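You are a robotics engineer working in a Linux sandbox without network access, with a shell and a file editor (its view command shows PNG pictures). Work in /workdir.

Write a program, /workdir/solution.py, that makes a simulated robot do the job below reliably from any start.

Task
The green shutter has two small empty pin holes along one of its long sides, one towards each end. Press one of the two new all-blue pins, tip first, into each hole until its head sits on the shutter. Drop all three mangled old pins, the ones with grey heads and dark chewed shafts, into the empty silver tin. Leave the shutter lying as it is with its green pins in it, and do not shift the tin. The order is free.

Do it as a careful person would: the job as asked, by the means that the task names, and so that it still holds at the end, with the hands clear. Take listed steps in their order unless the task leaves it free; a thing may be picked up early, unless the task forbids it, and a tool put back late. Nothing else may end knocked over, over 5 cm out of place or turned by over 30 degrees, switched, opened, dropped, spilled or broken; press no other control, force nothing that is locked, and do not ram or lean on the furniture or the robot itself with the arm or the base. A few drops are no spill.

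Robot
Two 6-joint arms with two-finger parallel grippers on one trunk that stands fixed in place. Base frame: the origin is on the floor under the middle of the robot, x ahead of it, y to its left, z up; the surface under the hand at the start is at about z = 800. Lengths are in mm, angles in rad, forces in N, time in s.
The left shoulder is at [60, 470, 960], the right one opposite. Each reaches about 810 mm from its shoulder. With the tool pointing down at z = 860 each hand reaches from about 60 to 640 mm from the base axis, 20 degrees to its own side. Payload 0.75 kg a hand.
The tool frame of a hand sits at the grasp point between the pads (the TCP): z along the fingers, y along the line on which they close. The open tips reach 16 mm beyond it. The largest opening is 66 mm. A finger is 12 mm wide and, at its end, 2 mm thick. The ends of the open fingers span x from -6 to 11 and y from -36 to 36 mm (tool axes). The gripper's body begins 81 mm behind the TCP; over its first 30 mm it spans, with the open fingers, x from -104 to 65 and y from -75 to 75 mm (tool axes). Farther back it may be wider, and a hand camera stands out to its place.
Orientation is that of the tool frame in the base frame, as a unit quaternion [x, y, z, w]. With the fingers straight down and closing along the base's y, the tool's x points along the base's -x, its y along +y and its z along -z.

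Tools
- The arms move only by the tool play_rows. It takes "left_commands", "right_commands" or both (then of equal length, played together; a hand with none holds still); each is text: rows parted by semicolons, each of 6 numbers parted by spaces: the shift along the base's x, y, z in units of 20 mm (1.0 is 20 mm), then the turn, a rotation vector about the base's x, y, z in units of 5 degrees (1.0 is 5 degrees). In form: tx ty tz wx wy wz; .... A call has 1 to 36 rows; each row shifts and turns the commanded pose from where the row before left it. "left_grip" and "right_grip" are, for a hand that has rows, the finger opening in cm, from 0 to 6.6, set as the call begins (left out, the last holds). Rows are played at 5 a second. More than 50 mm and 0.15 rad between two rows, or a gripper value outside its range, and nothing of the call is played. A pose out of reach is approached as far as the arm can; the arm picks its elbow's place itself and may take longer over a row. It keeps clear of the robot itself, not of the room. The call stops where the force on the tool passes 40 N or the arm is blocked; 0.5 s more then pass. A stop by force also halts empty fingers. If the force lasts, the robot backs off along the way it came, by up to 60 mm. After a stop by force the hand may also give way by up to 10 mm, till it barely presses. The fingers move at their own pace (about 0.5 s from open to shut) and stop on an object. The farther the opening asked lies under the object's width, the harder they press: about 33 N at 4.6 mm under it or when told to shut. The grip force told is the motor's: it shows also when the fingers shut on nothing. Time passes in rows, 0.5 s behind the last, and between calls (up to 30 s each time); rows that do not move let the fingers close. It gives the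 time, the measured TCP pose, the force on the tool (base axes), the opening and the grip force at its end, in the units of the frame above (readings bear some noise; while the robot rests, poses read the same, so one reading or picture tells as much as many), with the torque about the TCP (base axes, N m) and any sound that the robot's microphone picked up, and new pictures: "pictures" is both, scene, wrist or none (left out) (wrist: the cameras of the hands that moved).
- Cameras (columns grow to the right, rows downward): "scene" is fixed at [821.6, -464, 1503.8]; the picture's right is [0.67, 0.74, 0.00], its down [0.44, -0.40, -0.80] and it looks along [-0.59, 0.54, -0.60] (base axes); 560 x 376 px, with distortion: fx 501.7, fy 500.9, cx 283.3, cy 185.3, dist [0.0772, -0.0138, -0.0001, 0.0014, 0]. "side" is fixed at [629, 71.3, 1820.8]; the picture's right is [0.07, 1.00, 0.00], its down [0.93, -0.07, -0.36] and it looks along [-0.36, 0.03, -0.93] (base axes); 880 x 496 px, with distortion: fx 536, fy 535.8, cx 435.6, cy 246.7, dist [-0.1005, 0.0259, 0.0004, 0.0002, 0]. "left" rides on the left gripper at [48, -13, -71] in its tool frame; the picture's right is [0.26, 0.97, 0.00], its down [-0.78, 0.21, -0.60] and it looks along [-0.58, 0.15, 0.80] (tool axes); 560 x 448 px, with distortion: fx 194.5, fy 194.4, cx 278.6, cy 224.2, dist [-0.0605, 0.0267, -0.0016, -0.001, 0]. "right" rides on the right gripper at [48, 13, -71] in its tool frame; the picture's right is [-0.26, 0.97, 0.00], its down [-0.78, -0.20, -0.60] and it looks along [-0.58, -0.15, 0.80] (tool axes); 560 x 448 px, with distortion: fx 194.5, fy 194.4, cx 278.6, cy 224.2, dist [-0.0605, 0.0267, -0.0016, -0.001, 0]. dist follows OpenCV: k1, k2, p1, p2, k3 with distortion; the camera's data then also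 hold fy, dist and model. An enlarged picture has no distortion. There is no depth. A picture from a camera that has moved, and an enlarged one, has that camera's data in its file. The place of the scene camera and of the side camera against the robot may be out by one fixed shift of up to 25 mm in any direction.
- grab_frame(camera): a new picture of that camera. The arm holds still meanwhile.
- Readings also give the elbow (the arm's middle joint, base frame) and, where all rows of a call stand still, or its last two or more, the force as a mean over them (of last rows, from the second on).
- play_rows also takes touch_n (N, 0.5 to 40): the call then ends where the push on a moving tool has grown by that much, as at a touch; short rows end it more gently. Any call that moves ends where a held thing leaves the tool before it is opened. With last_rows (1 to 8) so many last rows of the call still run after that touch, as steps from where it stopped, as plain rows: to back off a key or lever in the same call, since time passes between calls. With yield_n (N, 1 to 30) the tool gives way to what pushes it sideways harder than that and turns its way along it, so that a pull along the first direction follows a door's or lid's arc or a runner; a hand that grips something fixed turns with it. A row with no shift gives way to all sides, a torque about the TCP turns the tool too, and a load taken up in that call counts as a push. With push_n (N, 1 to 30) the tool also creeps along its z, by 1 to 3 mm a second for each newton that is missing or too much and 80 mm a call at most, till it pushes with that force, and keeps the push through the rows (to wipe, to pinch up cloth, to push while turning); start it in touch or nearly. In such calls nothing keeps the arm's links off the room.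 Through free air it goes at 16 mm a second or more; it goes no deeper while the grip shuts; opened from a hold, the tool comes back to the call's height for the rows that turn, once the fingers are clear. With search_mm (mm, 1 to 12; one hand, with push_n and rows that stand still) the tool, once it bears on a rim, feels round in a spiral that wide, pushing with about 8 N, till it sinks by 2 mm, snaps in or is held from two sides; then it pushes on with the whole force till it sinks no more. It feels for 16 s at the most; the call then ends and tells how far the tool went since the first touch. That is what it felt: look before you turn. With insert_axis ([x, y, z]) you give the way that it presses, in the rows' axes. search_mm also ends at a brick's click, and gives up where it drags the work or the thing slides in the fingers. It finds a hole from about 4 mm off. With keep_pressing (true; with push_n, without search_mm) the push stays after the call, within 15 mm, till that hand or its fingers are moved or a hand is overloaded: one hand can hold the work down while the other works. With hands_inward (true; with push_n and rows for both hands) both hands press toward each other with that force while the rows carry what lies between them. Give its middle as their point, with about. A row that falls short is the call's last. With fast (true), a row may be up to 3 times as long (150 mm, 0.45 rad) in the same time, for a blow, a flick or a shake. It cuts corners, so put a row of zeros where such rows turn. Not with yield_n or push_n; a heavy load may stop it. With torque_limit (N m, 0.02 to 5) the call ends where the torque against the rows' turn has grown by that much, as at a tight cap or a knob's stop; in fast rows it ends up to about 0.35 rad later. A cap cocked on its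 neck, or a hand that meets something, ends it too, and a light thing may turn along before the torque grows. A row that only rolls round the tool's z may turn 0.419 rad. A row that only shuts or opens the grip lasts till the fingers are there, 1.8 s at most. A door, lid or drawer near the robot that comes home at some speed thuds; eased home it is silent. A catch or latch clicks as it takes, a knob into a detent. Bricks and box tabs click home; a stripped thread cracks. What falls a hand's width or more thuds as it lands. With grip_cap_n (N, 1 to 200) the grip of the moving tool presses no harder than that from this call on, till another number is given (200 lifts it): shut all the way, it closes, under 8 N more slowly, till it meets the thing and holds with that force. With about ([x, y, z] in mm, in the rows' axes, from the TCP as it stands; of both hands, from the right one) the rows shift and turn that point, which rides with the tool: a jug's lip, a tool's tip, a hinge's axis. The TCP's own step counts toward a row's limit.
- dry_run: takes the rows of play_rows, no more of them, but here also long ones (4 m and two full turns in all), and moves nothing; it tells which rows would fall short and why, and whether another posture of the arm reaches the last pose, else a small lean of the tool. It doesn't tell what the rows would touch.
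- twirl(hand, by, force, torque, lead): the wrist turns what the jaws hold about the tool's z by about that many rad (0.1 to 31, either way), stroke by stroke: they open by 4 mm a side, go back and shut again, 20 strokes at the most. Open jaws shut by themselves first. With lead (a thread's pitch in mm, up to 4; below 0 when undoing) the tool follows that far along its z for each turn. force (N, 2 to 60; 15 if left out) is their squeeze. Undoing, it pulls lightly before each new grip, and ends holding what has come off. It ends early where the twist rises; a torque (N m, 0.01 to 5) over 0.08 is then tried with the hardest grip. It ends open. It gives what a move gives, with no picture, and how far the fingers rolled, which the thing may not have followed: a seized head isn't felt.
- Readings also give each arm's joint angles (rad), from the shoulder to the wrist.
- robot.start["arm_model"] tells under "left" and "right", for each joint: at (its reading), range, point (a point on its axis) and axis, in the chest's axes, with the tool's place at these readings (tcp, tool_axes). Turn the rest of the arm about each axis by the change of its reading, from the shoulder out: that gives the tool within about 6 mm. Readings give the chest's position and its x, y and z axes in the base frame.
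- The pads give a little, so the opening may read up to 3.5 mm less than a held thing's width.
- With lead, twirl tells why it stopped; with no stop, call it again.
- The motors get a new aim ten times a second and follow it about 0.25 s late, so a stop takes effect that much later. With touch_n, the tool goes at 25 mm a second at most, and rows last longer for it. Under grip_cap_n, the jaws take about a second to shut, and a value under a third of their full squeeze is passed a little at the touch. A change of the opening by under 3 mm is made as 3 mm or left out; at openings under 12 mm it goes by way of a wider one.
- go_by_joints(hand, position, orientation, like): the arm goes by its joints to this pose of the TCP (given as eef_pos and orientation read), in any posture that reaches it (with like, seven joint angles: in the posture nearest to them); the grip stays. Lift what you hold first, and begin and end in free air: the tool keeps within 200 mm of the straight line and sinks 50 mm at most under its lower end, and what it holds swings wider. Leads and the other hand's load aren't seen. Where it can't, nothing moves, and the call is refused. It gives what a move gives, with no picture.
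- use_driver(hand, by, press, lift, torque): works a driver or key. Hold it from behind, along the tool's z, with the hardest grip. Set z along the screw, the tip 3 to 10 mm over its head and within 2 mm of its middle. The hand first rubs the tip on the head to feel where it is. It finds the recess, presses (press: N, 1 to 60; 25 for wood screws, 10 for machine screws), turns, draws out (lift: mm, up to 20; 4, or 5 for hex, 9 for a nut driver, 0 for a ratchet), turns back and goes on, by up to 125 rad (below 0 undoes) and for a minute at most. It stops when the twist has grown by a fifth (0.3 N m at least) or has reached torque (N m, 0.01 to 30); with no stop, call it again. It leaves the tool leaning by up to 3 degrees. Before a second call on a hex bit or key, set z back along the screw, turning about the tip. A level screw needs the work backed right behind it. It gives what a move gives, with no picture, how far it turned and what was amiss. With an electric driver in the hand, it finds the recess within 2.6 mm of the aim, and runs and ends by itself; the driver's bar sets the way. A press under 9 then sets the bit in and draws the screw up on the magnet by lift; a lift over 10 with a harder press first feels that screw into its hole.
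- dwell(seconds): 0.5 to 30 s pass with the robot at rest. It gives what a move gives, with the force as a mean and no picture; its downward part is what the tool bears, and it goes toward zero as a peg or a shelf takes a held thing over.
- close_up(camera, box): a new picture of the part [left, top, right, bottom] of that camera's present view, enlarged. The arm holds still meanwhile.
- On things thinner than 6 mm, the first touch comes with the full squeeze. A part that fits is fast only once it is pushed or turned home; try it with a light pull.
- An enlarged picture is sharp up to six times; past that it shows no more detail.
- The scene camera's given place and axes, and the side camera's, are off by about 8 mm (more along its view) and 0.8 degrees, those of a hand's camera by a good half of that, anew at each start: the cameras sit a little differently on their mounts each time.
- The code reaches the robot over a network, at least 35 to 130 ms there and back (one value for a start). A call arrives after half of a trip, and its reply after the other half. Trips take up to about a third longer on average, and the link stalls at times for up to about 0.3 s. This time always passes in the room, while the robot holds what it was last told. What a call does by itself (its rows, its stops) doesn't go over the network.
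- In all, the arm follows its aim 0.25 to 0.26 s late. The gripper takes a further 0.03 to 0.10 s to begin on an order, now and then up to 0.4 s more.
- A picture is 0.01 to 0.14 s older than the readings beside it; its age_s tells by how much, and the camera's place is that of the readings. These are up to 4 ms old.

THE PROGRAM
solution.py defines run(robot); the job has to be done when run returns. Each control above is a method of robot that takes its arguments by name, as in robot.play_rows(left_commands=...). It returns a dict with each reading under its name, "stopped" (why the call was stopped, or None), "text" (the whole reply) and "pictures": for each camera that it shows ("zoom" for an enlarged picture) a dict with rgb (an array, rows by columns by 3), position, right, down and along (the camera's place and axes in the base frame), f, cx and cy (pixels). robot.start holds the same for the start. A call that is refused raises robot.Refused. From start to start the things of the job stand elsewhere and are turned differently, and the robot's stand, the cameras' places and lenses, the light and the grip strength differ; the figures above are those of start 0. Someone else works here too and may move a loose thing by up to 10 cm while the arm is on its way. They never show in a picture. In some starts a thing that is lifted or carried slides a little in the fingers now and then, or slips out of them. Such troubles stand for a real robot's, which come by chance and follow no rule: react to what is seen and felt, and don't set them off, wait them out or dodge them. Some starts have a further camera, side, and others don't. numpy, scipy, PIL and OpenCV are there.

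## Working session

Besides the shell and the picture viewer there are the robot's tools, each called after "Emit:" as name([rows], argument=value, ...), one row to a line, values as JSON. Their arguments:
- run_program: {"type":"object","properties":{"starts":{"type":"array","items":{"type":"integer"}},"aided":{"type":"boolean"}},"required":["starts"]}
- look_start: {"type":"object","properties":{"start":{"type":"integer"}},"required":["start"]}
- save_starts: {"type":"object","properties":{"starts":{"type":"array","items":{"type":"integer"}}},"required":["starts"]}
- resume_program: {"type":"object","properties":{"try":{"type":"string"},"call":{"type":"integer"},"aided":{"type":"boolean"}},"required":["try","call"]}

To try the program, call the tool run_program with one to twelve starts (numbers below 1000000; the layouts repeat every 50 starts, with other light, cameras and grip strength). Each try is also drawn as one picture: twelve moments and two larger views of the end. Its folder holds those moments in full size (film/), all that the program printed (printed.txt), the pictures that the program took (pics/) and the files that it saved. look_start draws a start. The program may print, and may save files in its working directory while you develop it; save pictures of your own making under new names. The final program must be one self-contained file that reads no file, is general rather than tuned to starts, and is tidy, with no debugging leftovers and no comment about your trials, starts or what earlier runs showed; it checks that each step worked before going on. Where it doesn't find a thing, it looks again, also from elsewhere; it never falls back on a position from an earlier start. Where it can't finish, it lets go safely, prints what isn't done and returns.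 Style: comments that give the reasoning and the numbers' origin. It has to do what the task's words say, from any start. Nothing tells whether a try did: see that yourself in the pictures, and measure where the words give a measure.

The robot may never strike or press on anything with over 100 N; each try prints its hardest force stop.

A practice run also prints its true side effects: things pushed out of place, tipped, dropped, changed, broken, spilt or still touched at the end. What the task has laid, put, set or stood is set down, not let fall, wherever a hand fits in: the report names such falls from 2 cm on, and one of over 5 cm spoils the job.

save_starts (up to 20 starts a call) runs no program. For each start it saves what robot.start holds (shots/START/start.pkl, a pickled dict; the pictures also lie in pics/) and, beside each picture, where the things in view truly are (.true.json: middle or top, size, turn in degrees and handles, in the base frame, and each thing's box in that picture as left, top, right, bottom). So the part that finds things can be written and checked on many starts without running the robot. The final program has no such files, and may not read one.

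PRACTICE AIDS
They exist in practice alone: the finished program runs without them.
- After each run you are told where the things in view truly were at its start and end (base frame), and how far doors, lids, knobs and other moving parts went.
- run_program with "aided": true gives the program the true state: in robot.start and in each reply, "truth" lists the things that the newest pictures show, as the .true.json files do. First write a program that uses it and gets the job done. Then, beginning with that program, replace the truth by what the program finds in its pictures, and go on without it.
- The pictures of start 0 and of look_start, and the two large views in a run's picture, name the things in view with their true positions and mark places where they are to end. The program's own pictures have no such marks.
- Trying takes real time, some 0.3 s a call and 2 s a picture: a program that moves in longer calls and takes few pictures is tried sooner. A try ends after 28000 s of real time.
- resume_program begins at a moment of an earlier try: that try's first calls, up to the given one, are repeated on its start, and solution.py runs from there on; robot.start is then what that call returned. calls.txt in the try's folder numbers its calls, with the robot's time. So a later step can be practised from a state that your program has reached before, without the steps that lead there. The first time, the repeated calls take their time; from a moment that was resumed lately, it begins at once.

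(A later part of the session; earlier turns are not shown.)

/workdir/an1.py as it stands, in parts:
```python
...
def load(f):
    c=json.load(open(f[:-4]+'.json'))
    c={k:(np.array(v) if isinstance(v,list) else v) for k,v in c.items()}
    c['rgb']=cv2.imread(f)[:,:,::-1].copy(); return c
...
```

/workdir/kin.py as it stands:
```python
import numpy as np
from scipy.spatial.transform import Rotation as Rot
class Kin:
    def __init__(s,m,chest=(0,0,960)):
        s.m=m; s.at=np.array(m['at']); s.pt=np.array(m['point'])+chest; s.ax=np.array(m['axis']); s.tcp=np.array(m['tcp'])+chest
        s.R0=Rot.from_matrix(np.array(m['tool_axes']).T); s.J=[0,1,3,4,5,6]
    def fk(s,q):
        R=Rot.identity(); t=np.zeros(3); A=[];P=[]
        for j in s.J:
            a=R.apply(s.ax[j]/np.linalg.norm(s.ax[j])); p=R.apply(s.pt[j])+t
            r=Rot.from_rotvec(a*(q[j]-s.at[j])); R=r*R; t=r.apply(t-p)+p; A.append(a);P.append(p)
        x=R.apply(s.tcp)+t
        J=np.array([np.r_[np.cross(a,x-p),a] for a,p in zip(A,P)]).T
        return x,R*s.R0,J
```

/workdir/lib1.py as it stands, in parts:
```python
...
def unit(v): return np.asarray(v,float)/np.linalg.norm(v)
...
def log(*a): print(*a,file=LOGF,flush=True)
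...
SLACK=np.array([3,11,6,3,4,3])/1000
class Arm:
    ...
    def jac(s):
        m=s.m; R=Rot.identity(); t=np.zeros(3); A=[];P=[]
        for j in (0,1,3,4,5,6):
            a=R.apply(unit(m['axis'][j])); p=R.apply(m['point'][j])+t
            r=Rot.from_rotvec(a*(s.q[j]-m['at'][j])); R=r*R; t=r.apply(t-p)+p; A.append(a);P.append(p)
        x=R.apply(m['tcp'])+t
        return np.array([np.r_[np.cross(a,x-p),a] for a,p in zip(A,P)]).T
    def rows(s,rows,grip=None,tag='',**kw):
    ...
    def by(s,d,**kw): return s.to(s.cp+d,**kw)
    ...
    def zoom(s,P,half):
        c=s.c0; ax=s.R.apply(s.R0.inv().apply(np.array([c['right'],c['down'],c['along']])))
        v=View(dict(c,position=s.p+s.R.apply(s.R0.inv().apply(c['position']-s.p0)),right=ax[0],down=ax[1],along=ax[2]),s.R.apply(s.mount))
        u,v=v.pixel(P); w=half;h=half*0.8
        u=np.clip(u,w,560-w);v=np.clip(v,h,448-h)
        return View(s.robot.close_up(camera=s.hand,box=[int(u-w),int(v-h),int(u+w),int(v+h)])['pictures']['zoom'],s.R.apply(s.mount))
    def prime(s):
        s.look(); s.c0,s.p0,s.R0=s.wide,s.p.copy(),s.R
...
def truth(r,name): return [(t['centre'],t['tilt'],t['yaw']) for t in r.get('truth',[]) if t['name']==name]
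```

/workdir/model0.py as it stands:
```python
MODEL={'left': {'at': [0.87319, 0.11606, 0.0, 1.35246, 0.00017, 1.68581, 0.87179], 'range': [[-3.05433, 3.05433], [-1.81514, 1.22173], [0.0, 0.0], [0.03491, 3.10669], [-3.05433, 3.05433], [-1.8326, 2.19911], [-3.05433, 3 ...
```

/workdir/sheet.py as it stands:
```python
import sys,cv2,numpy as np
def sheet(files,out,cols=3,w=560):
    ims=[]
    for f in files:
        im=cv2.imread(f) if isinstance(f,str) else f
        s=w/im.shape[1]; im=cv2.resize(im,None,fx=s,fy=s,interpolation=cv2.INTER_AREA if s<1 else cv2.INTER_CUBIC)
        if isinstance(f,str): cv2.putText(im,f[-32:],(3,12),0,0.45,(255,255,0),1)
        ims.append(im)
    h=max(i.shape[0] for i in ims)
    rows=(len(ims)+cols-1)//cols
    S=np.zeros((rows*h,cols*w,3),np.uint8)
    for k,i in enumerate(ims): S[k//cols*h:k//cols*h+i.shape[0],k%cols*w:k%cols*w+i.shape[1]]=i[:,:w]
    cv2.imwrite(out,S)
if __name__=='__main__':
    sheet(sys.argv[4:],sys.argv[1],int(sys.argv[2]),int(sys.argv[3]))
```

```bash
cd /workdir && python3 sheet.py view/a.png 3 560 runs/009_start0/pics/030_right.png runs/009_start0/pics/031_zoom.png runs/009_start0/pics/032_zoom.png runs/009_start0/pics/036_right.png runs/009_start0/pics/037_zoom.png runs/009_start0/pics/041_zoom.png; cat runs/009_start0/solution.py | tail -45; cut -c1-220 runs/009_start0/log.txt | head -40
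```

```text
    return ends(k)
def hole_fit(v,near):
    g=ni.gaussian_filter(v.rgb.astype(np.float32).mean(2),1); b=ni.binary_dilation(blue_mask(v.rgb),iterations=5)
    m=(g<0.55*np.median(g))&~b; lab,n=ni.label(m); u=v.pixel(near)
    k=min(range(1,n+1),key=lambda k:np.hypot(*(np.array(ni.center_of_mass(lab==k))[::-1]-u))+(1e4 if (lab==k).sum()<300 else 0))
    ys,xs=np.nonzero(lab==k); cx,cy=xs.mean(),ys.mean(); r=np.sqrt(len(xs)/np.pi); P=[]
    for t in np.linspace(0,2*np.pi,168,endpoint=False):
        rr=np.arange(0.5*r,1.6*r,0.25); at=[cy+rr*np.sin(t),cx+rr*np.cos(t)]; val=ni.map_coordinates(g,at,order=1)
        if ni.map_coordinates(b.astype(float),at,order=0).any(): continue
        d=np.gradient(val); i=d.argmax(); w=np.clip(d-0.4*d[i],0,None)*(abs(rr-rr[i])<4); R=(w*rr).sum()/w.sum()
        P.append((cx+R*np.cos(t),cy+R*np.sin(t)))
    D=v.rays(np.array(P))
    def pts(w):
        d=Rot.from_rotvec([w[0],w[1],0]).apply(D); return d[:,:2]/-d[:,2:]
    p=pts([0,0]); o=op.least_squares(lambda x:np.linalg.norm(pts(x)-x[2:4],axis=1)/x[4]-1,[0,0,*p.mean(0),p.std(0).mean()*1.41])
    Q=Rot.from_rotvec([*o.x[:2],0]).inv()
    return v.pos+Q.apply(np.r_[o.x[2:4],-1])*4.2/o.x[4],Q.apply(Z)
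def truth(r,name): return [(t['centre'],t['tilt'],t['yaw']) for t in r.get('truth',[]) if t['name']==name]
MODEL={'left': {'at': [0.87319, 0.11606, 0.0, 1.35246, 0.00017, 1.68581, 0.87179], 'range': [[-3.05433, 3.05433], [-1.81514, 1.22173], [0.0, 0.0], [0.03491, 3.10669], [-3.05433, 3.05433], [-1.8326, 2.19911], [-3.05433, 3.05433]], 'point': [[60.0, 470.0, -48.0], [60.0, 470.0, 0.0], [60.0, 470.0, 0.0], [120.3, 398.1, 291.1], [248.1, 245.6, 311.5], [312.0, 169.3, 321.7], [311.2, 170.4, 217.0]], 'axis': [[0.0, 0.0, -1.0], [0.7664, 0.6424, 0.0], [0.0, 0.0, 0.0], [0.7664, 0.6424, 0.0], [-0.639, 0.7624, -0.1022], [0.7664, 0.6424, -0.0002], [0.0083, -0.0096, 0.9999]], 'slides': [False, False, False, False, False, False, False], 'tcp': [310.4, 171.3, 122.0], 'tool_axes': [[-1.0, 0.0005, 0.0075], [0.0006, 1.0, 0.0096], [-0.0075, 0.0096, -0.9999]]}, 'right': {'at': [1.04632, 0.21276, 0.0, 1.21649, 0.00035, 1.72456, 1.04301], 'range': [[-3.05433, 3.05433], [-1.81514, 1.22173], [0.0, 0.0], [0.03491, 3.10669], [-3.05433, 3.05433], [-1.8326, 2.19911], [-3.05433, 3.05433]], 'point': [[60.0, -470.0, -48.1], [60.0, -470.0, 0.0], [60.0, -470.0, 0.0], [120.9, -364.8, 280.7], [220.0, -193.4, 308.9], [269.6, -107.7, 322.9], [268.9, -108.8, 218.2]], 'axis': [[0.0, 0.0, 1.0], [-0.8656, 0.5008, 0.0], [0.0, 0.0, 0.0], [-0.8656, 0.5008, 0.0], [0.4958, 0.8569, 0.141], [-0.8656, 0.5007, 0.0004], [-0.0065, -0.0105, -0.9999]], 'slides': [False, False, False, False, False, False, False], 'tcp': [268.4, -109.8, 123.2], 'tool_axes': [[-1.0, -0.0025, 0.0058], [-0.0026, 0.9999, -0.0105], [-0.0058, -0.0105, -0.9999]]}}
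def tip_ray(v):
    m=blue_mask(v.rgb); m=ni.binary_opening(m,iterations=1); lab,n=ni.label(ni.binary_dilation(m,iterations=4))
    k=np.argmax(np.bincount(lab[m])); ys,xs=np.nonzero((lab==k)&m); uv=np.c_[xs,ys].astype(float)
    c=uv.mean(0); e=np.linalg.svd(uv-c,full_matrices=False)[2]
    if e[0][1]>0: e[0]*=-1
    t=(uv-c)@e[0]; return v.rays(c+t.max()*e[0])
def st(a,tag):
    r=a.robot.grab_frame(camera=a.hand); log('   ',tag,truth(r,'new shutter pin'))
def run(robot):
    log([k for k in robot.start])
    r=robot.dwell(seconds=0.5); robot.start.update(r)
    a=Arm(robot,'right',MODEL['right']); a.mount=np.array([-2.5,-2.7,2.8]); a.prime()
    al=np.radians(39); d=np.array([np.cos(al),0,np.sin(al)]); pad=np.array([0,0,10])
    hole=np.array([431,-501,889.])
    v=a.zoom(a.tool(pad+40*d),80); t=tip_ray(v)
    c=a.R.inv().apply(v.pos-a.p); t=a.R.inv().apply(t)
    k,L,_=np.linalg.solve(np.c_[t,-d,[0,1,0]],pad-c); tip=c+k*t; log('tip',tip,L); tip=tip+d*2
    for h in (15,6):
        v=a.zoom(hole,60); hole,n=hole_fit(v,hole); log('hole',hole,n*57.3)
        R=Rot.from_rotvec(np.cross(a.R.apply(d),-n))*a.R
        a.settle(hole+n*h-R.apply(tip),R); st(a,'at %d'%h)
    a.zoom(hole,70)
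    for k in range(14):
        a.by([0,0,-3],step=1.5,hold=1,tag='down')
        if k%2: st(a,k)
    a.zoom(hole,90)
['stopped', 'text', 'clock', 'left_eef_pos', 'left_orientation', 'left_force', 'left_wrist_torque', 'left_finger_gap', 'left_gripper_force', 'left_joint angles', 'left_elbow', 'right_eef_pos', 'right_orientation', 'right
tip [33.2 -0.2 36.9] 42.71799314627874
hole [ 434.8 -497.8  889.4] [-0.6  0.7 57.3]
 settle 4.6 4.46 t28.0 cmd [ 429.7 -502.6  958.7] is [ 427.4 -500.   952.2] rot [ 0.3  0.8 -0.1] F [-1.4 -1.6 -8.7] T [320. -30. 190.] gap 6.6 32.4  
 settle 4.1 0.34 t29.0 cmd [ 430.2 -505.6  962.3] is [ 428.1 -501.8  954.7] rot [-0.4  1.  -0. ] F [ 0.7  1.  -9.2] T [-190. -140. -280.] gap 6.6 33.0  
    at 15 [([433.0, -495.0, 940.0], 1, -22.0), ([310.0, 444.0, 807.0], 86, -179.0)]
hole [ 434.7 -497.3  889.4] [-0.6  0.7 57.3]
 settle 8.3 0.56 t30.3 cmd [ 429.2 -505.3  946.5] is [ 430.  -503.5  951.9] rot [-1.  -0.8  0.3] F [ 1.4 -1.   5.5] T [180. 100. 330.] gap 6.6 32.9  
 settle 5.9 0.96 t31.3 cmd [ 427.3 -502.3  940.5] is [ 427.7 -502.3  946.8] rot [-0.9 -1.  -0.2] F [ 0.9 -1.8  6. ] T [320. -10. 220.] gap 6.6 33.0  
    at 6 [([432.0, -495.0, 932.0], 1, -22.0), ([310.0, 444.0, 807.0], 86, -179.0)]
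down t32.6 cmd [ 427.3 -502.3  937.5] is [ 427.6 -502.3  942.9] rot [-0.8 -0.7 -0.3] F [ 0.4 -2.   5.8] T [200. 120. 320.] gap 6.6 32.7  
down t33.8 cmd [ 427.3 -502.3  934.5] is [ 427.6 -502.   941.2] rot [-0.8 -0.7 -0.2] F [ 0.1 -2.2  8.8] T [180. 120. 330.] gap 6.6 33.0  
    1 [([432.0, -495.0, 927.0], 1, -22.0), ([310.0, 444.0, 807.0], 86, -179.0)]
down t35.0 cmd [ 427.3 -502.3  931.5] is [ 428.9 -501.9  941.2] rot [-0.6 -1.1 -0.4] F [-1.  -3.  11.2] T [200. 190. 340.] gap 6.6 33.2  
down t36.2 cmd [ 427.3 -502.3  928.5] is [ 429.8 -501.7  941.1] rot [-0.4 -1.4 -0.5] F [-3.8 -2.5 14.8] T [160. 220. 280.] gap 6.6 33.4  
    3 [([434.0, -494.0, 927.0], 2, -23.0), ([310.0, 444.0, 807.0], 86, -179.0)]
down t37.5 cmd [ 427.3 -502.3  925.5] is [ 429.7 -501.8  941. ] rot [-0.4 -1.7 -0.5] F [ 0.  -3.4 16.5] T [180. 190. 250.] gap 6.6 32.8  
down t38.6 cmd [ 427.3 -502.3  922.5] is [ 430.6 -501.5  940.7] rot [-0.4 -2.2 -0.7] F [-5.8 -0.2 21.5] T [  0. 280.  40.] gap 6.6 33.3  
    5 [([435.0, -494.0, 927.0], 1, -24.0), ([310.0, 444.0, 807.0], 86, -179.0)]
down t39.9 cmd [ 427.3 -502.3  919.5] is [ 431.1 -501.1  940.6] rot [-0.2 -2.7 -0.6] F [-5.1 -2.4 23.7] T [350. 270. 470.] gap 6.6 33.2  
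down t41.1 cmd [ 427.3 -502.3  916.5] is [ 431.8 -500.4  940.2] rot [-0.1 -3.2 -0.8] F [-4.4 -2.4 26.2] T [400. 260. 420.] gap 6.6 32.7  
    7 [([436.0, -493.0, 927.0], 1, -25.0), ([310.0, 444.0, 807.0], 86, -179.0)]
down t42.3 cmd [ 427.3 -502.3  913.5] is [ 432.2 -500.3  940. ] rot [-0.  -3.3 -0.8] F [-7.9  1.  29. ] T [340. 260. 270.] gap 6.7 33.4  
down t43.5 cmd [ 427.3 -502.3  910.5] is [ 433.5 -499.6  939.7] rot [ 0.2 -3.6 -0.8] F [-10.7   0.7  32.5] T [480. 310. 490.] gap 6.7 33.3  
    9 [([438.0, -492.0, 927.0], 3, -25.0), ([310.0, 444.0, 807.0], 86, -179.0)]
down t44.8 cmd [ 427.3 -502.3  907.5] is [ 433.9 -499.3  939.5] rot [ 0.3 -4.1 -0.8] F [-9.2  1.2 35.7] T [550. 280. 470.] gap 6.7 33.4  
down t45.9 cmd [ 427.3 -502.3  904.5] is [ 435.9 -497.6  938.3] rot [ 0.6 -4.4 -0.8] F [-7.9  4.  38.4] T [510. 260. 420.] gap 6.7 32.8  
    11 [([440.0, -490.0, 927.0], 7, -25.0), ([310.0, 444.0, 807.0], 86, -179.0)]
down t47.1 cmd [ 427.3 -502.3  901.5] is [ 436.8 -495.9  937.8] rot [ 0.9 -4.5 -0.8] F [ 0.9  0.6 -0.7] T [-140.   80. -140.] gap 6.7 32.9 stopped in row 3 (right hand): the force on the tool passed its limit at 40 N (th
down t48.2 cmd [ 436.8 -495.9  934.8] is [ 437.1 -496.2  937.9] rot [-0.4 -0.5  0.3] F [-1.3  0.4  4.3] T [180.  80. 330.] gap 6.6 33.1  ['stops so far']
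    13 [([442.0, -489.0, 927.0], 10, -24.0), ([310.0, 444.0, 807.0], 86, -179.0)]
```

View /workdir/view/a.png

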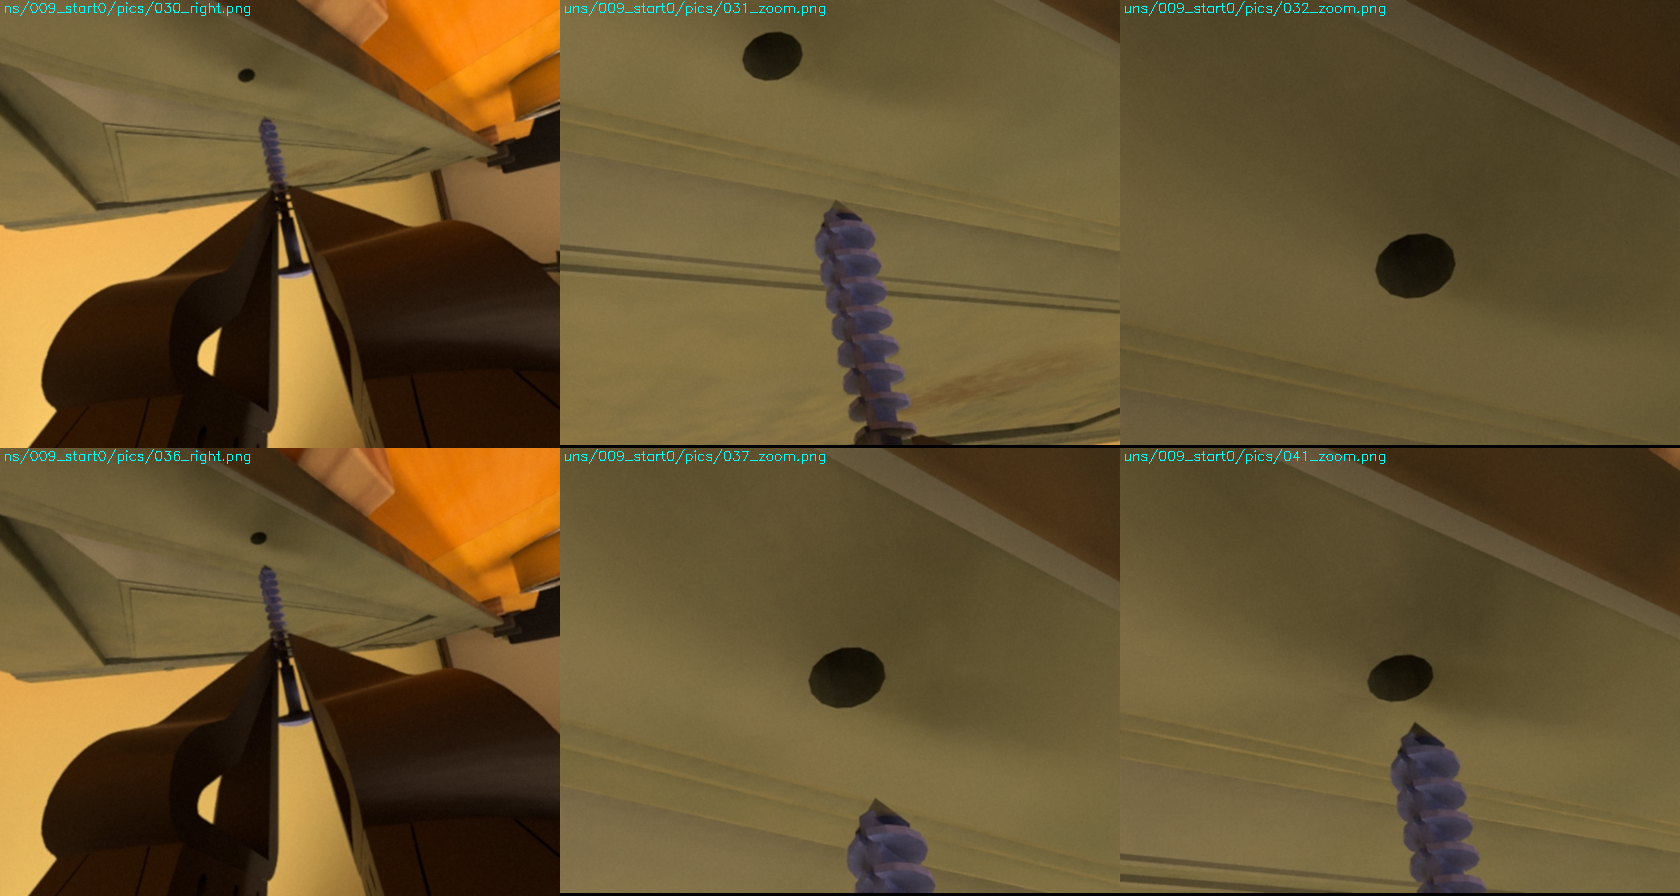

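```bash
cd /workdir && cat > exp.py <<'EOF'
def fk(m,q):
    R=Rot.identity(); t=np.zeros(3); A=[];P=[]
    for k,j in enumerate((0,1,3,4,5,6)):
        a=R.apply(unit(m['axis'][j])); p=R.apply(m['point'][j])+t
        r=Rot.from_rotvec(a*(q[k]-m['at'][j])); R=r*R; t=r.apply(t-p)+p; A.append(a);P.append(p)
    x=R.apply(m['tcp'])+t
    return x+[0,0,960],R*Rot.from_matrix(np.array(m['tool_axes']).T),np.array([np.r_[np.cross(a,x-p),a] for a,p in zip(A,P)]).T
def run(robot):
    r=robot.dwell(seconds=0.5); robot.start.update(r)
    a=Arm(robot,'right',MODEL['right'])
    a.by([0,0,40],hold=1)
    rng=np.random.default_rng(0); D=[]
    J=a.jac(); c=np.zeros(6); v=rng.choice([-1,1],6)
    for k in range(160):
        v=np.where(rng.random(6)<0.12,-v,v); v=np.where(abs(c)>[.02,.04,.03,.02,.02,.02],-np.sign(c),v)
        dq=v*rng.random(6)*SLACK*(0.8 if k<100 else 0.3); c+=dq
        a.rows([a.jac()@dq]+[np.zeros(6)]*(k%2))
        D.append((a.cp.copy(),a.cR.as_quat(),a.p,a.R.as_quat(),a.q,a.F,a.T))
    pickle.dump(D,open('D.pkl','wb'))
EOF
cat lib1.py model0.py exp.py > solution.py
```

```text
(no output)
```

Emit:
resume_program(try="runs/009_start0", call=36)

```text
start 0: the program ran to its end; ended at 175 s after 162 calls; force stops 0; side effects: new pin is still touched; picture: runs/013_start0/film.png
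truly, at the start (base frame, mm): green shutter middle [600.0, 50.0, 876.0], turned 0.0 degrees; mangled pin middle [311.0, -56.0, 806.0], turned 0.0 degrees; scrap tin middle [306.0, 81.0, 837.0], turned -126.0 degrees; mangled pin middle [309.0, 284.0, 806.0], turned 0.0 degrees; mangled pin middle [310.0, -156.0, 806.0], turned 1.0 degrees; new shutter pin middle [310.0, -344.0, 807.0], turned 1.0 degrees; new shutter pin middle [310.0, 444.0, 807.0], turned -179.0 degrees
truly, at the end (base frame, mm): green shutter middle [600.0, 50.0, 876.0], turned 0.0 degrees; mangled pin middle [311.0, -56.0, 806.0], turned 0.0 degrees; scrap tin middle [306.0, 81.0, 837.0], turned -126.0 degrees; mangled pin middle [309.0, 284.0, 806.0], turned 0.0 degrees; mangled pin middle [310.0, -156.0, 806.0], turned 1.0 degrees; new shutter pin middle [437.0, -488.0, 962.0], turned -21.0 degrees; pine batten middle [600.0, -450.0, 832.0], turned -90.0 degrees; old shutter pin middle [767.0, -495.0, 855.0], turned 0.0 degrees; new shutter pin middle [310.0, 444.0, 807.0], turned -179.0 degrees
```

```bash
cd /workdir && python3 -c "import matplotlib; print(matplotlib.__version__)"; cat > an3.py <<'EOF'
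import pickle,numpy as np,cv2
from scipy.spatial.transform import Rotation as Rot
from kin import Kin
from model0 import MODEL
np.set_printoptions(precision=1,suppress=True,linewidth=200)
D=pickle.load(open('runs/013_start0/D.pkl','rb')); K=Kin(MODEL['right'])
Q=[];L=[]
for cp,cq,p,qq,q,F,T in D:
    x,R,J=K.fk(q); e=np.r_[cp-p,(Rot.from_quat(cq)*Rot.from_quat(qq).inv()).as_rotvec()]
    Q.append(q[K.J]); L.append(np.linalg.solve(J,e))
Q=np.array(Q)*1000;L=np.array(L)*1000; Q-=Q[0]
print(J)
im=np.full((6*160,1650,3),255,np.uint8)
for j in range(6):
    s=60/abs(np.r_[Q[:,j],Q[:,j]+L[:,j]]).max()
    for arr,col in ((Q[:,j],(255,0,0)),(Q[:,j]+L[:,j],(0,0,255)),(L[:,j],(0,150,0))):
        pts=np.c_[np.arange(len(Q))*10+20,j*160+80-arr*s].astype(np.int32); cv2.polylines(im,[pts],False,col,1,cv2.LINE_AA)
    d=np.diff(Q[:,j]); l=L[1:,j]
    print(j,'up lag',np.percentile(l[d>0.6],[5,25,50,75,95]),'down lag',np.percentile(l[d<-0.6],[5,25,50,75,95]),'still',np.percentile(l[abs(d)<0.6],[0,100]))
cv2.imwrite('view/a.png',im)
EOF
python3 an3.py
```

```text
[[  25.4   14.7 -252.8  110.4 -112.3    0.1]
 [ 373.2   -7.7  132.3   38.1  157.3   -0.1]
 [  -0.  -342.4 -293.4  127.3   50.2   -0. ]
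 [   0.     0.5    0.5    0.7    0.6    0.5]
 [   0.     0.9    0.9   -0.4    0.2    0.6]
 [   1.     0.     0.    -0.5    0.7   -0.6]]
0 up lag [-7.  -6.  -4.7 -3.6 -2. ] down lag [-9.5 -7.5 -6.3 -4.6 -0.9] still [-11.9   1. ]
1 up lag [-2.7 -1.5  0.6  2.1  4.1] down lag [-32.5 -31.4 -30.3 -27.8 -20.1] still [-35.2   1.6]
2 up lag [-4.7 -3.7 -2.3  0.9  3.7] down lag [-13.7 -11.9 -10.4  -7.8  -5.9] still [-15.6   4.5]
3 up lag [-3.1 -1.3  1.   2.7  3.8] down lag [-1.7  1.2  3.1  4.9  5.6] still [-3.5  7.4]
4 up lag [ 3.4  4.6  6.4  8.2 10. ] down lag [1.1 3.9 5.  6.5 9.2] still [-1.4 12.3]
5 up lag [-8.2 -4.4 -2.1  0.4  3.9] down lag [-5.5 -2.5 -0.9  1.8  5.7] still [-8.1  6.2]Traceback (most recent call last):
  File "<string>", line 1, in <module>
    import matplotlib; print(matplotlib.__version__)
    ^^^^^^^^^^^^^^^^^
ModuleNotFoundError: No module named 'matplotlib'
```

View /workdir/view/a.png

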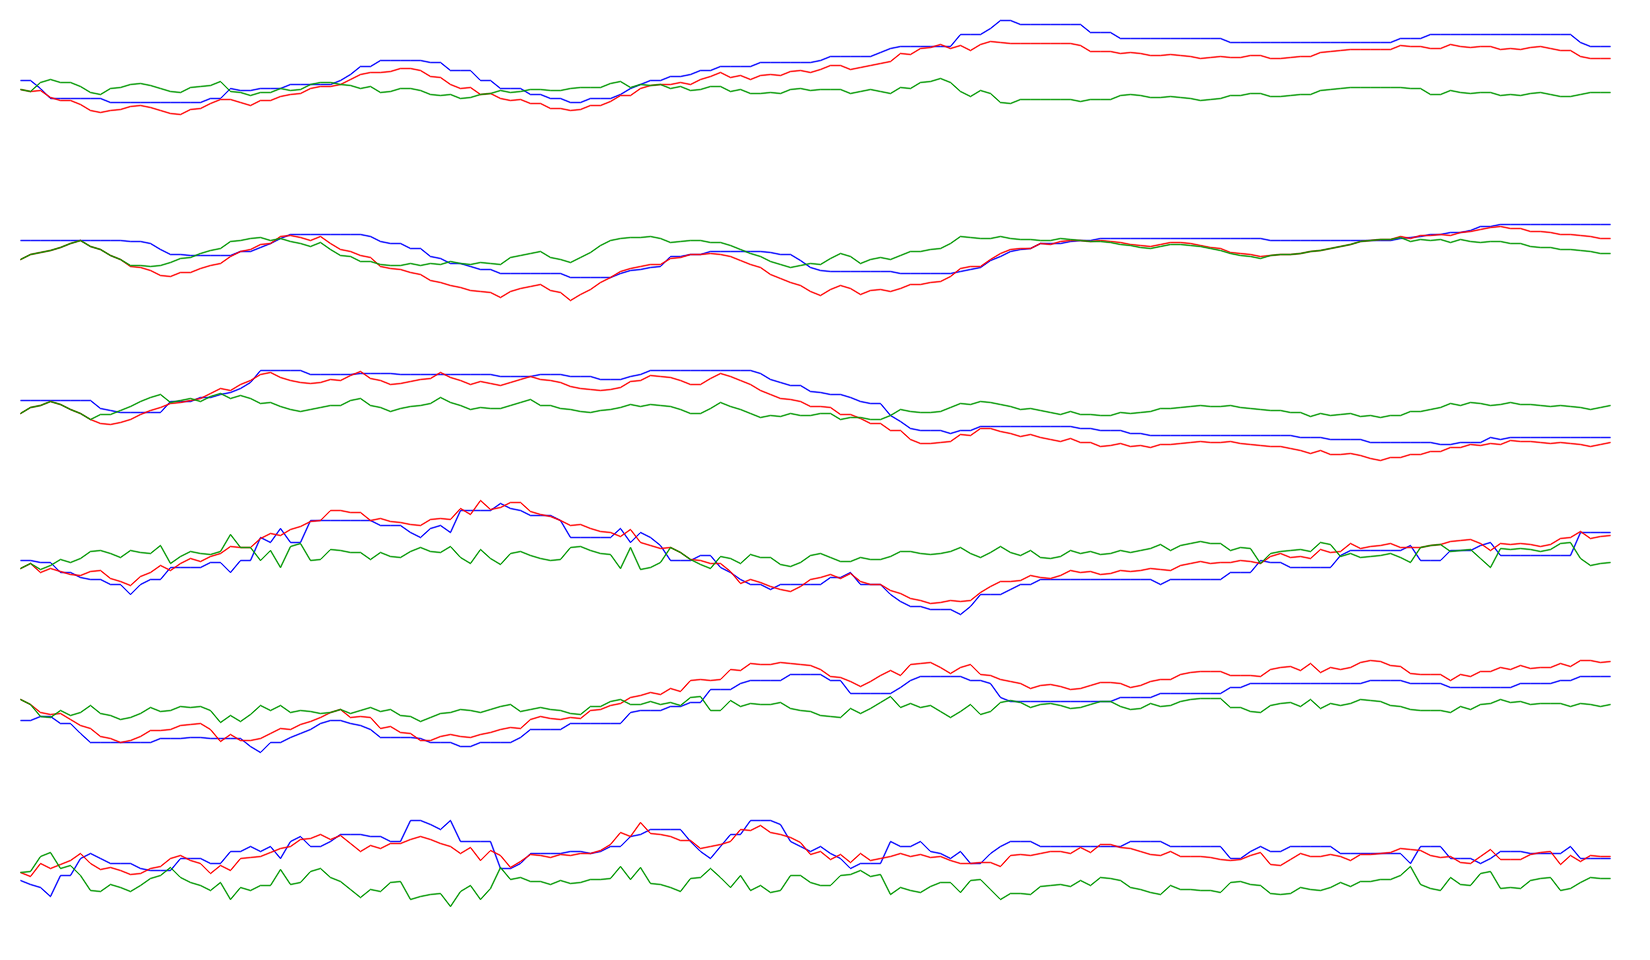

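```bash
cd /workdir && cut -c1-200 runs/010_start0/log.txt | head -24; cat > exp.py <<'EOF'
def st(a,tag):
    r=a.robot.grab_frame(camera=a.hand); log('   ',tag,truth(r,'new shutter pin')[:1])
def run(robot):
    r=robot.dwell(seconds=0.5); robot.start.update(r)
    a=Arm(robot,'right',MODEL['right']); a.mount=np.array([-2.5,-2.7,2.8]); a.prime()
    hole=np.array([434.7,-497.3,889.4]); st(a,'0')
    for k in range(14):
        if a.p[2]>934.5: break
        a.by([0,0,3],hold=1)
    st(a,'up'); a.zoom(hole,46)
    y=a.R.apply([0,1,0]); h=np.cross(y,Z); h*=np.sign(h@a.R.apply(Z))
    for d in (y*5,y*3,-y*8,-y*5,-y*3,y*8,h*5,h*3,-h*8,-h*5,-h*3):
        a.by(d,step=2,hold=1); a.zoom(hole,46); st(a,d)
EOF
cat lib1.py model0.py exp.py > solution.py
```

```text
down t34.2 cmd [ 427.5 -502.   940.3] is [ 428.1 -501.6  941.1] rot [-0.   0.2 -0.1] F [ 2.3 -3.9  7. ] T [110. 140. 310.] gap 6.6 33.0  
     [([433.0, -494.0, 927.0], 1, -23.0), ([310.0, 444.0, 807.0], 86, -179.0)]
 t43.8 cmd [ 427.5 -502.   940.3] is [ 426.2 -505.   918.1] rot [ 1.  -2.  -0.3] F [ 0.3 -0.1 11.7] T [-320.  320.  -40.] gap 6.6 32.8 stopped in row 5 (right hand): it sank and bears again, or is hel
.2, -505.0, 918.1]
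right_orientation: [-0.344, 0.826, 0.158, 0.418]
right_force: [-0.4, -1.7, 3.7]
right_mean force: [0.28, -0.14, 11.69]
right_wrist_torque: [-0.32, 0.32, -0.04]
right_finger_gap: 6.6
right_gripper_force: 32.8
right_joint angles: [-0.524, 0.073, 0.0, 2.304, 1.253, 0.935, -2.206]
right_elbow: [130.0, -511.0, 1255.0]
right joints allow a turn about the tool's z of: [5.236, -0.698]
the right tool went since the first touch: [-2.4, -3.3, -22.9]
chest position: [-0.1, 0.1, 960.0]
chest axes: [[1.0, 0.0, 0.0001], [0.0, 1.0, -0.0001], [-0.0001, 0.0001, 1.0]]
stopped in row 5 (right hand): it sank and bears again, or is held from two sides; the commanded pose is now the measured one
     [([432.0, -497.0, 905.0], 5, -23.0), ([310.0, 444.0, 807.0], 86, -179.0)]
```

Emit:
resume_program(try="runs/010_start0", call=45, aided=true)

```text
start 0: the program ran to its end; ended at 71 s after 47 calls; force stops 0; side effects: new pin is still touched; picture: runs/014_start0/film.png
truly, at the start (base frame, mm): green shutter middle [600.0, 50.0, 876.0], turned 0.0 degrees; mangled pin middle [311.0, -56.0, 806.0], turned 0.0 degrees; scrap tin middle [306.0, 81.0, 837.0], turned -126.0 degrees; mangled pin middle [309.0, 284.0, 806.0], turned 0.0 degrees; mangled pin middle [310.0, -156.0, 806.0], turned 1.0 degrees; new shutter pin middle [310.0, -344.0, 807.0], turned 1.0 degrees; new shutter pin middle [310.0, 444.0, 807.0], turned -179.0 degrees
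truly, at the end (base frame, mm): green shutter middle [599.0, 50.0, 876.0], turned 0.0 degrees; mangled pin middle [311.0, -56.0, 806.0], turned 0.0 degrees; scrap tin middle [306.0, 81.0, 837.0], turned -126.0 degrees; mangled pin middle [309.0, 284.0, 806.0], turned 0.0 degrees; mangled pin middle [310.0, -156.0, 806.0], turned 1.0 degrees; new shutter pin middle [429.0, -504.0, 929.0], turned -23.0 degrees; pine batten middle [600.0, -450.0, 832.0], turned -90.0 degrees; old shutter pin middle [766.0, -496.0, 855.0], turned 0.0 degrees; new shutter pin middle [310.0, 444.0, 807.0], turned -179.0 degrees
```

```bash
cd /workdir && cut -c1-170 runs/014_start0/log.txt; python3 sheet.py view/a.png 4 400 runs/014_start0/pics/*zoom.png
```

```text
    0 [([432.0, -497.0, 905.0], 5, -23.0)]
 t46.3 cmd [ 426.  -505.   921.2] is [ 426.  -504.9  918.2] rot [ 0.1  0.2 -0.1] F [-1.5  2.4 -3.3] T [-200.   20. -330.] gap 6.6 32.5  
 t47.3 cmd [ 426.  -505.   924.2] is [ 425.7 -504.9  918.3] rot [ 0.2  0.3 -0.1] F [ 5.3  1.  -8.8] T [-250. -140. -330.] gap 6.6 32.7  
 t48.3 cmd [ 426.  -505.   927.2] is [ 425.3 -504.8  919.9] rot [0.4 1.  0.1] F [  3.7   1.9 -11.5] T [-240. -150. -350.] gap 6.6 33.4  
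 t49.3 cmd [ 426.  -505.   930.2] is [ 424.5 -504.8  922.9] rot [0.4 0.8 0.2] F [  4.5   1.1 -10.5] T [-300. -110. -340.] gap 6.6 33.3  
 t50.2 cmd [ 426.  -505.   933.2] is [ 424.8 -504.9  924.6] rot [0.5 1.1 0.1] F [ 1.8  1.8 -9.8] T [-240.  -90. -320.] gap 6.6 33.3  
 t51.2 cmd [ 426.  -505.   936.2] is [ 424.3 -505.   928.3] rot [0.3 1.1 0.1] F [ 0.8  1.6 -9.8] T [-200.  -90. -340.] gap 6.6 32.6  
 t52.2 cmd [ 426.  -505.   939.2] is [ 424.3 -505.   930.9] rot [ 0.4  1.  -0. ] F [ 0.2 -0.5 -9.4] T [-260.  -80. -310.] gap 6.6 32.7  
 t53.2 cmd [ 426.  -505.   942.2] is [ 424.4 -504.9  932.8] rot [ 0.5  1.1 -0.1] F [  1.2   0.3 -10.6] T [-250. -110. -310.] gap 6.6 33.1  
 t54.1 cmd [ 426.  -505.   945.2] is [ 424.8 -504.9  936.6] rot [ 0.4  1.2 -0.1] F [  0.3   1.1 -10.3] T [-240.  -40. -350.] gap 6.6 33.2  
    up [([430.0, -497.0, 923.0], 4, -23.0)]
 t55.6 cmd [ 422.5 -501.4  945.2] is [ 423.7 -502.9  941.3] rot [0.1 0.5 0.2] F [10.2 -8.1 -4.1] T [ 80.  10. 150.] gap 6.6 33.4  
    [-3.5  3.6 -0. ] [([429.0, -496.0, 927.0], 4, -23.0)]
 t57.0 cmd [ 420.4 -499.3  945.1] is [ 422.4 -501.2  941.1] rot [0.2 0.6 0.1] F [10.4 -8.1 -1.9] T [150.  50. 330.] gap 6.6 32.6  
    [-2.1  2.1 -0. ] [([428.0, -494.0, 927.0], 4, -23.0)]
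 t58.9 cmd [ 426.  -505.   945.2] is [ 425.5 -503.5  944.1] rot [-0.2  0.   0.2] F [-7.7  6.2 -1.8] T [-230.  -60. -360.] gap 6.6 33.9  
    [ 5.6 -5.7  0.1] [([431.0, -496.0, 930.0], 4, -23.0)]
 t60.4 cmd [ 429.5 -508.6  945.2] is [ 428.3 -507.7  946.4] rot [-0.3 -0.3  0.2] F [-10.1   7.3  -0.2] T [-220. -100. -320.] gap 6.6 33.2  
    [ 3.5 -3.6  0. ] [([434.0, -500.0, 933.0], 5, -23.0)]
 t61.7 cmd [ 431.6 -510.7  945.3] is [ 429.7 -509.1  945.9] rot [-0.3 -0.2  0.1] F [-9.8  7.2 -0.9] T [-190.  -90. -360.] gap 6.6 32.4  
    [ 2.1 -2.1  0. ] [([435.0, -502.0, 932.0], 5, -23.0)]
 t63.7 cmd [ 426.  -505.   945.2] is [ 426.4 -506.7  942.7] rot [0.1 0.3 0.1] F [ 7.3 -6.7  0. ] T [200.  80. 270.] gap 6.6 33.0  
    [-5.6  5.7 -0.1] [([432.0, -499.0, 929.0], 4, -23.0)]
 t65.2 cmd [ 429.6 -501.5  945.2] is [ 428.8 -502.   942.5] rot [-0.2  0.3  0.4] F [-1.3 -2.  -0.5] T [140.  30. 350.] gap 6.6 33.0  
    [ 3.6  3.5 -0. ] [([434.0, -495.0, 929.0], 4, -22.0)]
 t66.5 cmd [ 431.7 -499.4  945.2] is [ 430.  -499.5  942.3] rot [-0.   0.4  0.3] F [-5.3  1.1 -1.8] T [120.  40. 400.] gap 6.6 33.1  
    [ 2.1  2.1 -0. ] [([435.0, -492.0, 929.0], 4, -22.0)]
 t68.2 cmd [ 426.  -505.   945.2] is [ 428.4 -504.9  942.7] rot [ 0.2  0.4 -0.1] F [ 4.7 -0.9 -3.1] T [-170.    0. -380.] gap 6.6 32.7  
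    [-5.7 -5.6  0. ] [([434.0, -497.0, 929.0], 4, -23.0)]
 t69.7 cmd [ 422.4 -508.5  945.2] is [ 425.4 -509.1  942.9] rot [ 0.2  0.4 -0.1] F [10.9 -3.7 -3. ] T [-170.  -40. -370.] gap 6.6 33.1  
    [-3.6 -3.5  0. ] [([431.0, -502.0, 929.0], 4, -23.0)]
 t71.1 cmd [ 420.3 -510.6  945.2] is [ 423.5 -511.9  942.5] rot [0.2 0.4 0. ] F [10.3 -4.7 -3.7] T [-210.  -20. -370.] gap 6.6 33.3  
    [-2.1 -2.1  0. ] [([429.0, -504.0, 929.0], 4, -23.0)]
```

View /workdir/view/a.png

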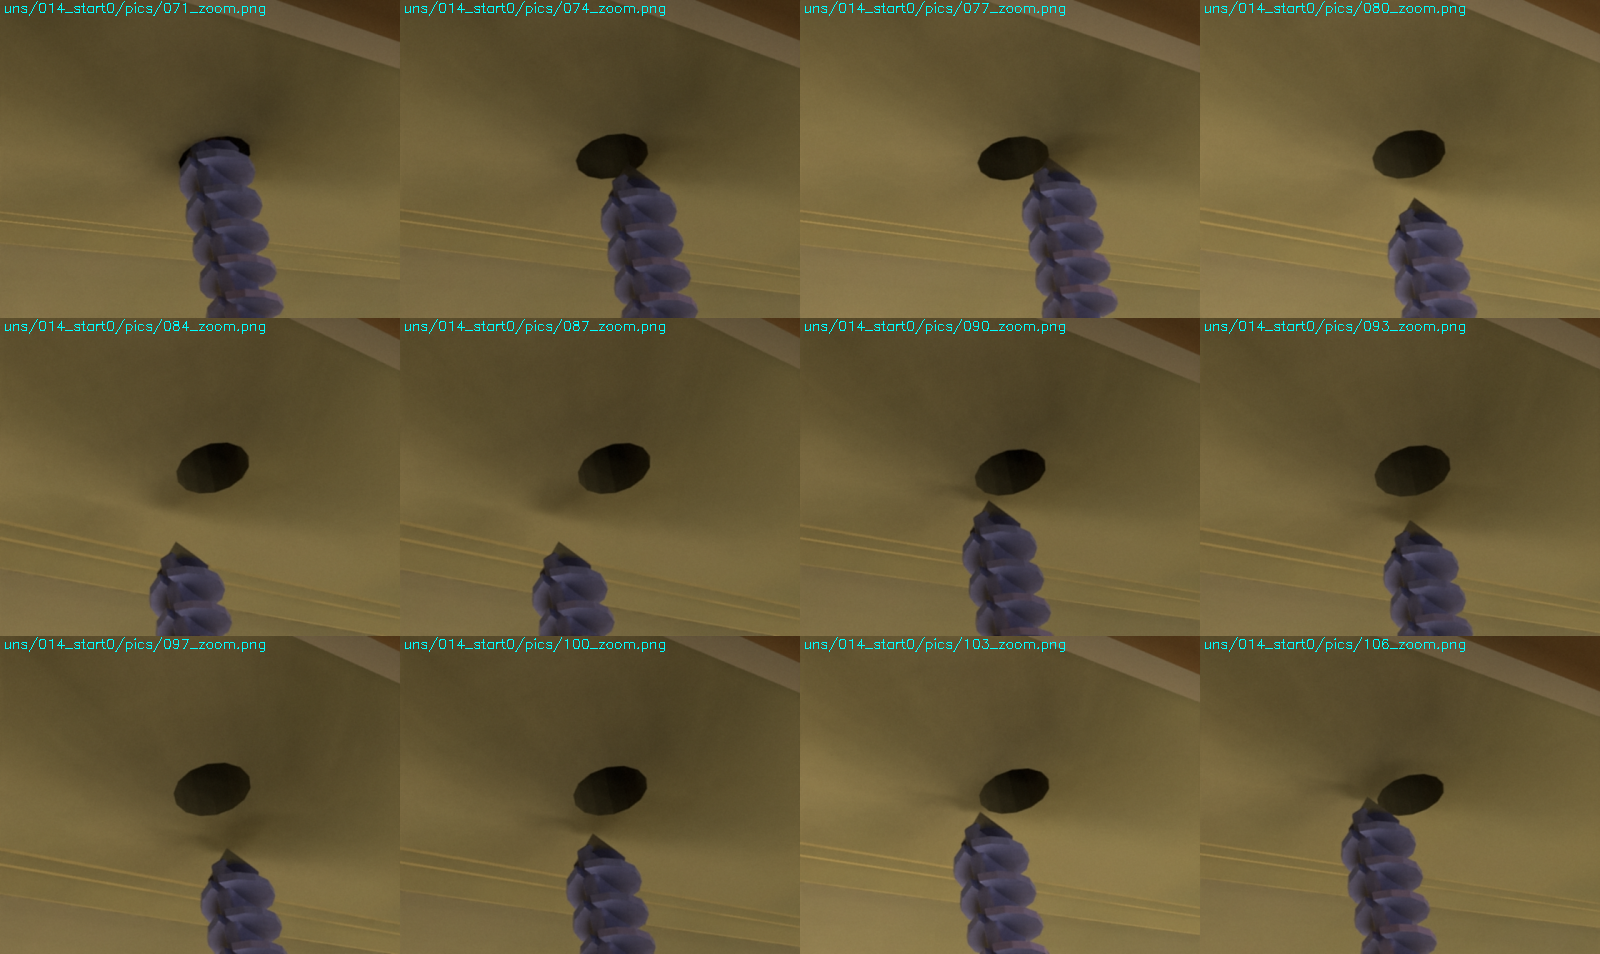

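```bash
cd /workdir && cat > exp.py <<'EOF'
def st(a,tag):
    r=a.robot.grab_frame(camera=a.hand); log('   ',tag,truth(r,'new shutter pin')[:1])
def run(robot):
    r=robot.dwell(seconds=0.5); robot.start.update(r)
    a=Arm(robot,'right',MODEL['right']); a.mount=np.array([-2.5,-2.7,2.8]); a.prime()
    hole=np.array([434.7,-497.3,889.4]); st(a,'0')
    for k in range(14):
        if a.p[2]>929: break
        a.by([0,0,3],hold=1)
    a.by([0,0,-9],hold=1)
    st(a,'up'); a.zoom(hole,46)
    y=a.R.apply([0,1,0]); h=np.cross(y,Z); h*=np.sign(h@a.R.apply(Z))
    for d in (y*3,y*2,-y*5,-y*3,-y*2,y*5,h*3,h*2,-h*5,-h*3,-h*2):
        a.by(d,step=2,hold=1); a.zoom(hole,46); st(a,d)
EOF
cat lib1.py model0.py exp.py > solution.py
```

```text
(no output)
```

Emit:
resume_program(try="runs/010_start0", call=45, aided=true)

```text
start 0: the program ran to its end; ended at 68 s after 46 calls; force stops 0; side effects: new pin is still touched; picture: runs/015_start0/film.png
truly, at the start (base frame, mm): green shutter middle [600.0, 50.0, 876.0], turned 0.0 degrees; mangled pin middle [311.0, -56.0, 806.0], turned 0.0 degrees; scrap tin middle [306.0, 81.0, 837.0], turned -126.0 degrees; mangled pin middle [309.0, 284.0, 806.0], turned 0.0 degrees; mangled pin middle [310.0, -156.0, 806.0], turned 1.0 degrees; new shutter pin middle [310.0, -344.0, 807.0], turned 1.0 degrees; new shutter pin middle [310.0, 444.0, 807.0], turned -179.0 degrees
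truly, at the end (base frame, mm): green shutter middle [600.0, 49.0, 876.0], turned 0.0 degrees; mangled pin middle [311.0, -56.0, 806.0], turned 0.0 degrees; scrap tin middle [306.0, 81.0, 837.0], turned -126.0 degrees; mangled pin middle [309.0, 284.0, 806.0], turned 0.0 degrees; mangled pin middle [310.0, -156.0, 806.0], turned 1.0 degrees; new shutter pin middle [431.0, -498.0, 916.0], turned -22.0 degrees; pine batten middle [600.0, -450.0, 832.0], turned -90.0 degrees; old shutter pin middle [768.0, -496.0, 855.0], turned 0.0 degrees; new shutter pin middle [310.0, 444.0, 807.0], turned -179.0 degrees
```

```bash
cd /workdir && cut -c1-130 runs/015_start0/log.txt | tail -24; python3 sheet.py view/a.png 4 400 runs/015_start0/pics/*zoom.png
```

```text
 t53.1 cmd [ 426.  -505.   930.2] is [ 425.2 -505.1  931.3] rot [-0.2  0.2  0.2] F [-2.2 -3.3  5.8] T [210. 320. 390.] gap 6.6 33.
    up [([431.0, -497.0, 918.0], 4, -23.0)]
 t54.5 cmd [ 423.9 -502.9  930.1] is [ 424.8 -504.5  930.6] rot [-0.1 -0.   0.2] F [ 5.7 -4.6  1.9] T [200.  70. 310.] gap 6.6 33.
    [-2.1  2.1 -0.1] [([430.0, -497.0, 917.0], 5, -23.0)]
 t55.8 cmd [ 422.5 -501.4  930.1] is [ 424.3 -504.4  929.8] rot [-0.  -0.   0.1] F [ 9.4 -6.3  0.2] T [140. -40. 310.] gap 6.6 33.
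    [-1.4  1.4 -0.1] [([430.0, -497.0, 916.0], 5, -23.0)]
 t57.3 cmd [ 426.  -505.   930.2] is [ 424.3 -504.5  929.9] rot [-0.2 -0.1  0.1] F [-8.2  6.2  0.8] T [ -60.  -60. -170.] gap 6.6 
    [ 3.5 -3.6  0.1] [([430.0, -497.0, 916.0], 5, -23.0)]
 t58.6 cmd [ 428.1 -507.1  930.3] is [ 426.1 -505.3  930.1] rot [-0.   0.2  0.2] F [-13.1   7.1   1.6] T [-150.   90. -290.] gap 6
    [ 2.1 -2.1  0.1] [([431.0, -498.0, 916.0], 4, -23.0)]
 t59.7 cmd [ 429.5 -508.6  930.3] is [ 427.6 -505.7  929.9] rot [0.1 0.2 0.4] F [-13.9   7.9   0.7] T [ -80.  140. -280.] gap 6.6 
    [ 1.4 -1.4  0.1] [([433.0, -498.0, 916.0], 4, -22.0)]
 t61.2 cmd [ 426.  -505.   930.2] is [ 427.4 -505.7  929.2] rot [0.1 0.1 0.3] F [ 5.9 -4.2  0.2] T [170.  90. 320.] gap 6.6 32.5  
    [-3.5  3.6 -0.1] [([433.0, -498.0, 916.0], 4, -22.0)]
 t62.6 cmd [ 428.1 -502.9  930.2] is [ 427.7 -505.2  928.7] rot [-0.   0.3  0. ] F [ 1.  -5.8 -0.9] T [310. 110. 200.] gap 6.6 32.
    [ 2.1  2.1 -0. ] [([433.0, -497.0, 915.0], 4, -23.0)]
 t63.7 cmd [ 429.6 -501.5  930.2] is [ 428.4 -504.7  928.1] rot [-0.2  0.3  0.1] F [-0.5 -7.9  1.5] T [ 20. 230. 360.] gap 6.6 32.
    [ 1.4  1.4 -0. ] [([434.0, -497.0, 915.0], 4, -23.0)]
 t65.2 cmd [ 426.  -505.   930.2] is [ 427.5 -505.7  928.9] rot [-0.   0.4  0.1] F [ 7.6 -2.  -2.8] T [-280.  -10. -260.] gap 6.6 
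    [-3.6 -3.5  0. ] [([433.0, -498.0, 915.0], 4, -23.0)]
 t66.5 cmd [ 423.9 -507.1  930.2] is [ 426.8 -505.7  929.3] rot [ 0.1 -0.   0.3] F [11.6  0.6 -2.4] T [-280.  -70. -250.] gap 6.6 
    [-2.1 -2.1  0. ] [([432.0, -498.0, 916.0], 4, -22.0)]
 t67.7 cmd [ 422.4 -508.5  930.2] is [ 426.  -505.9  929.4] rot [0.2 0.  0.4] F [13.4  0.3 -2.2] T [-240. -120. -220.] gap 6.6 33.
    [-1.4 -1.4  0. ] [([431.0, -498.0, 916.0], 5, -22.0)]
```

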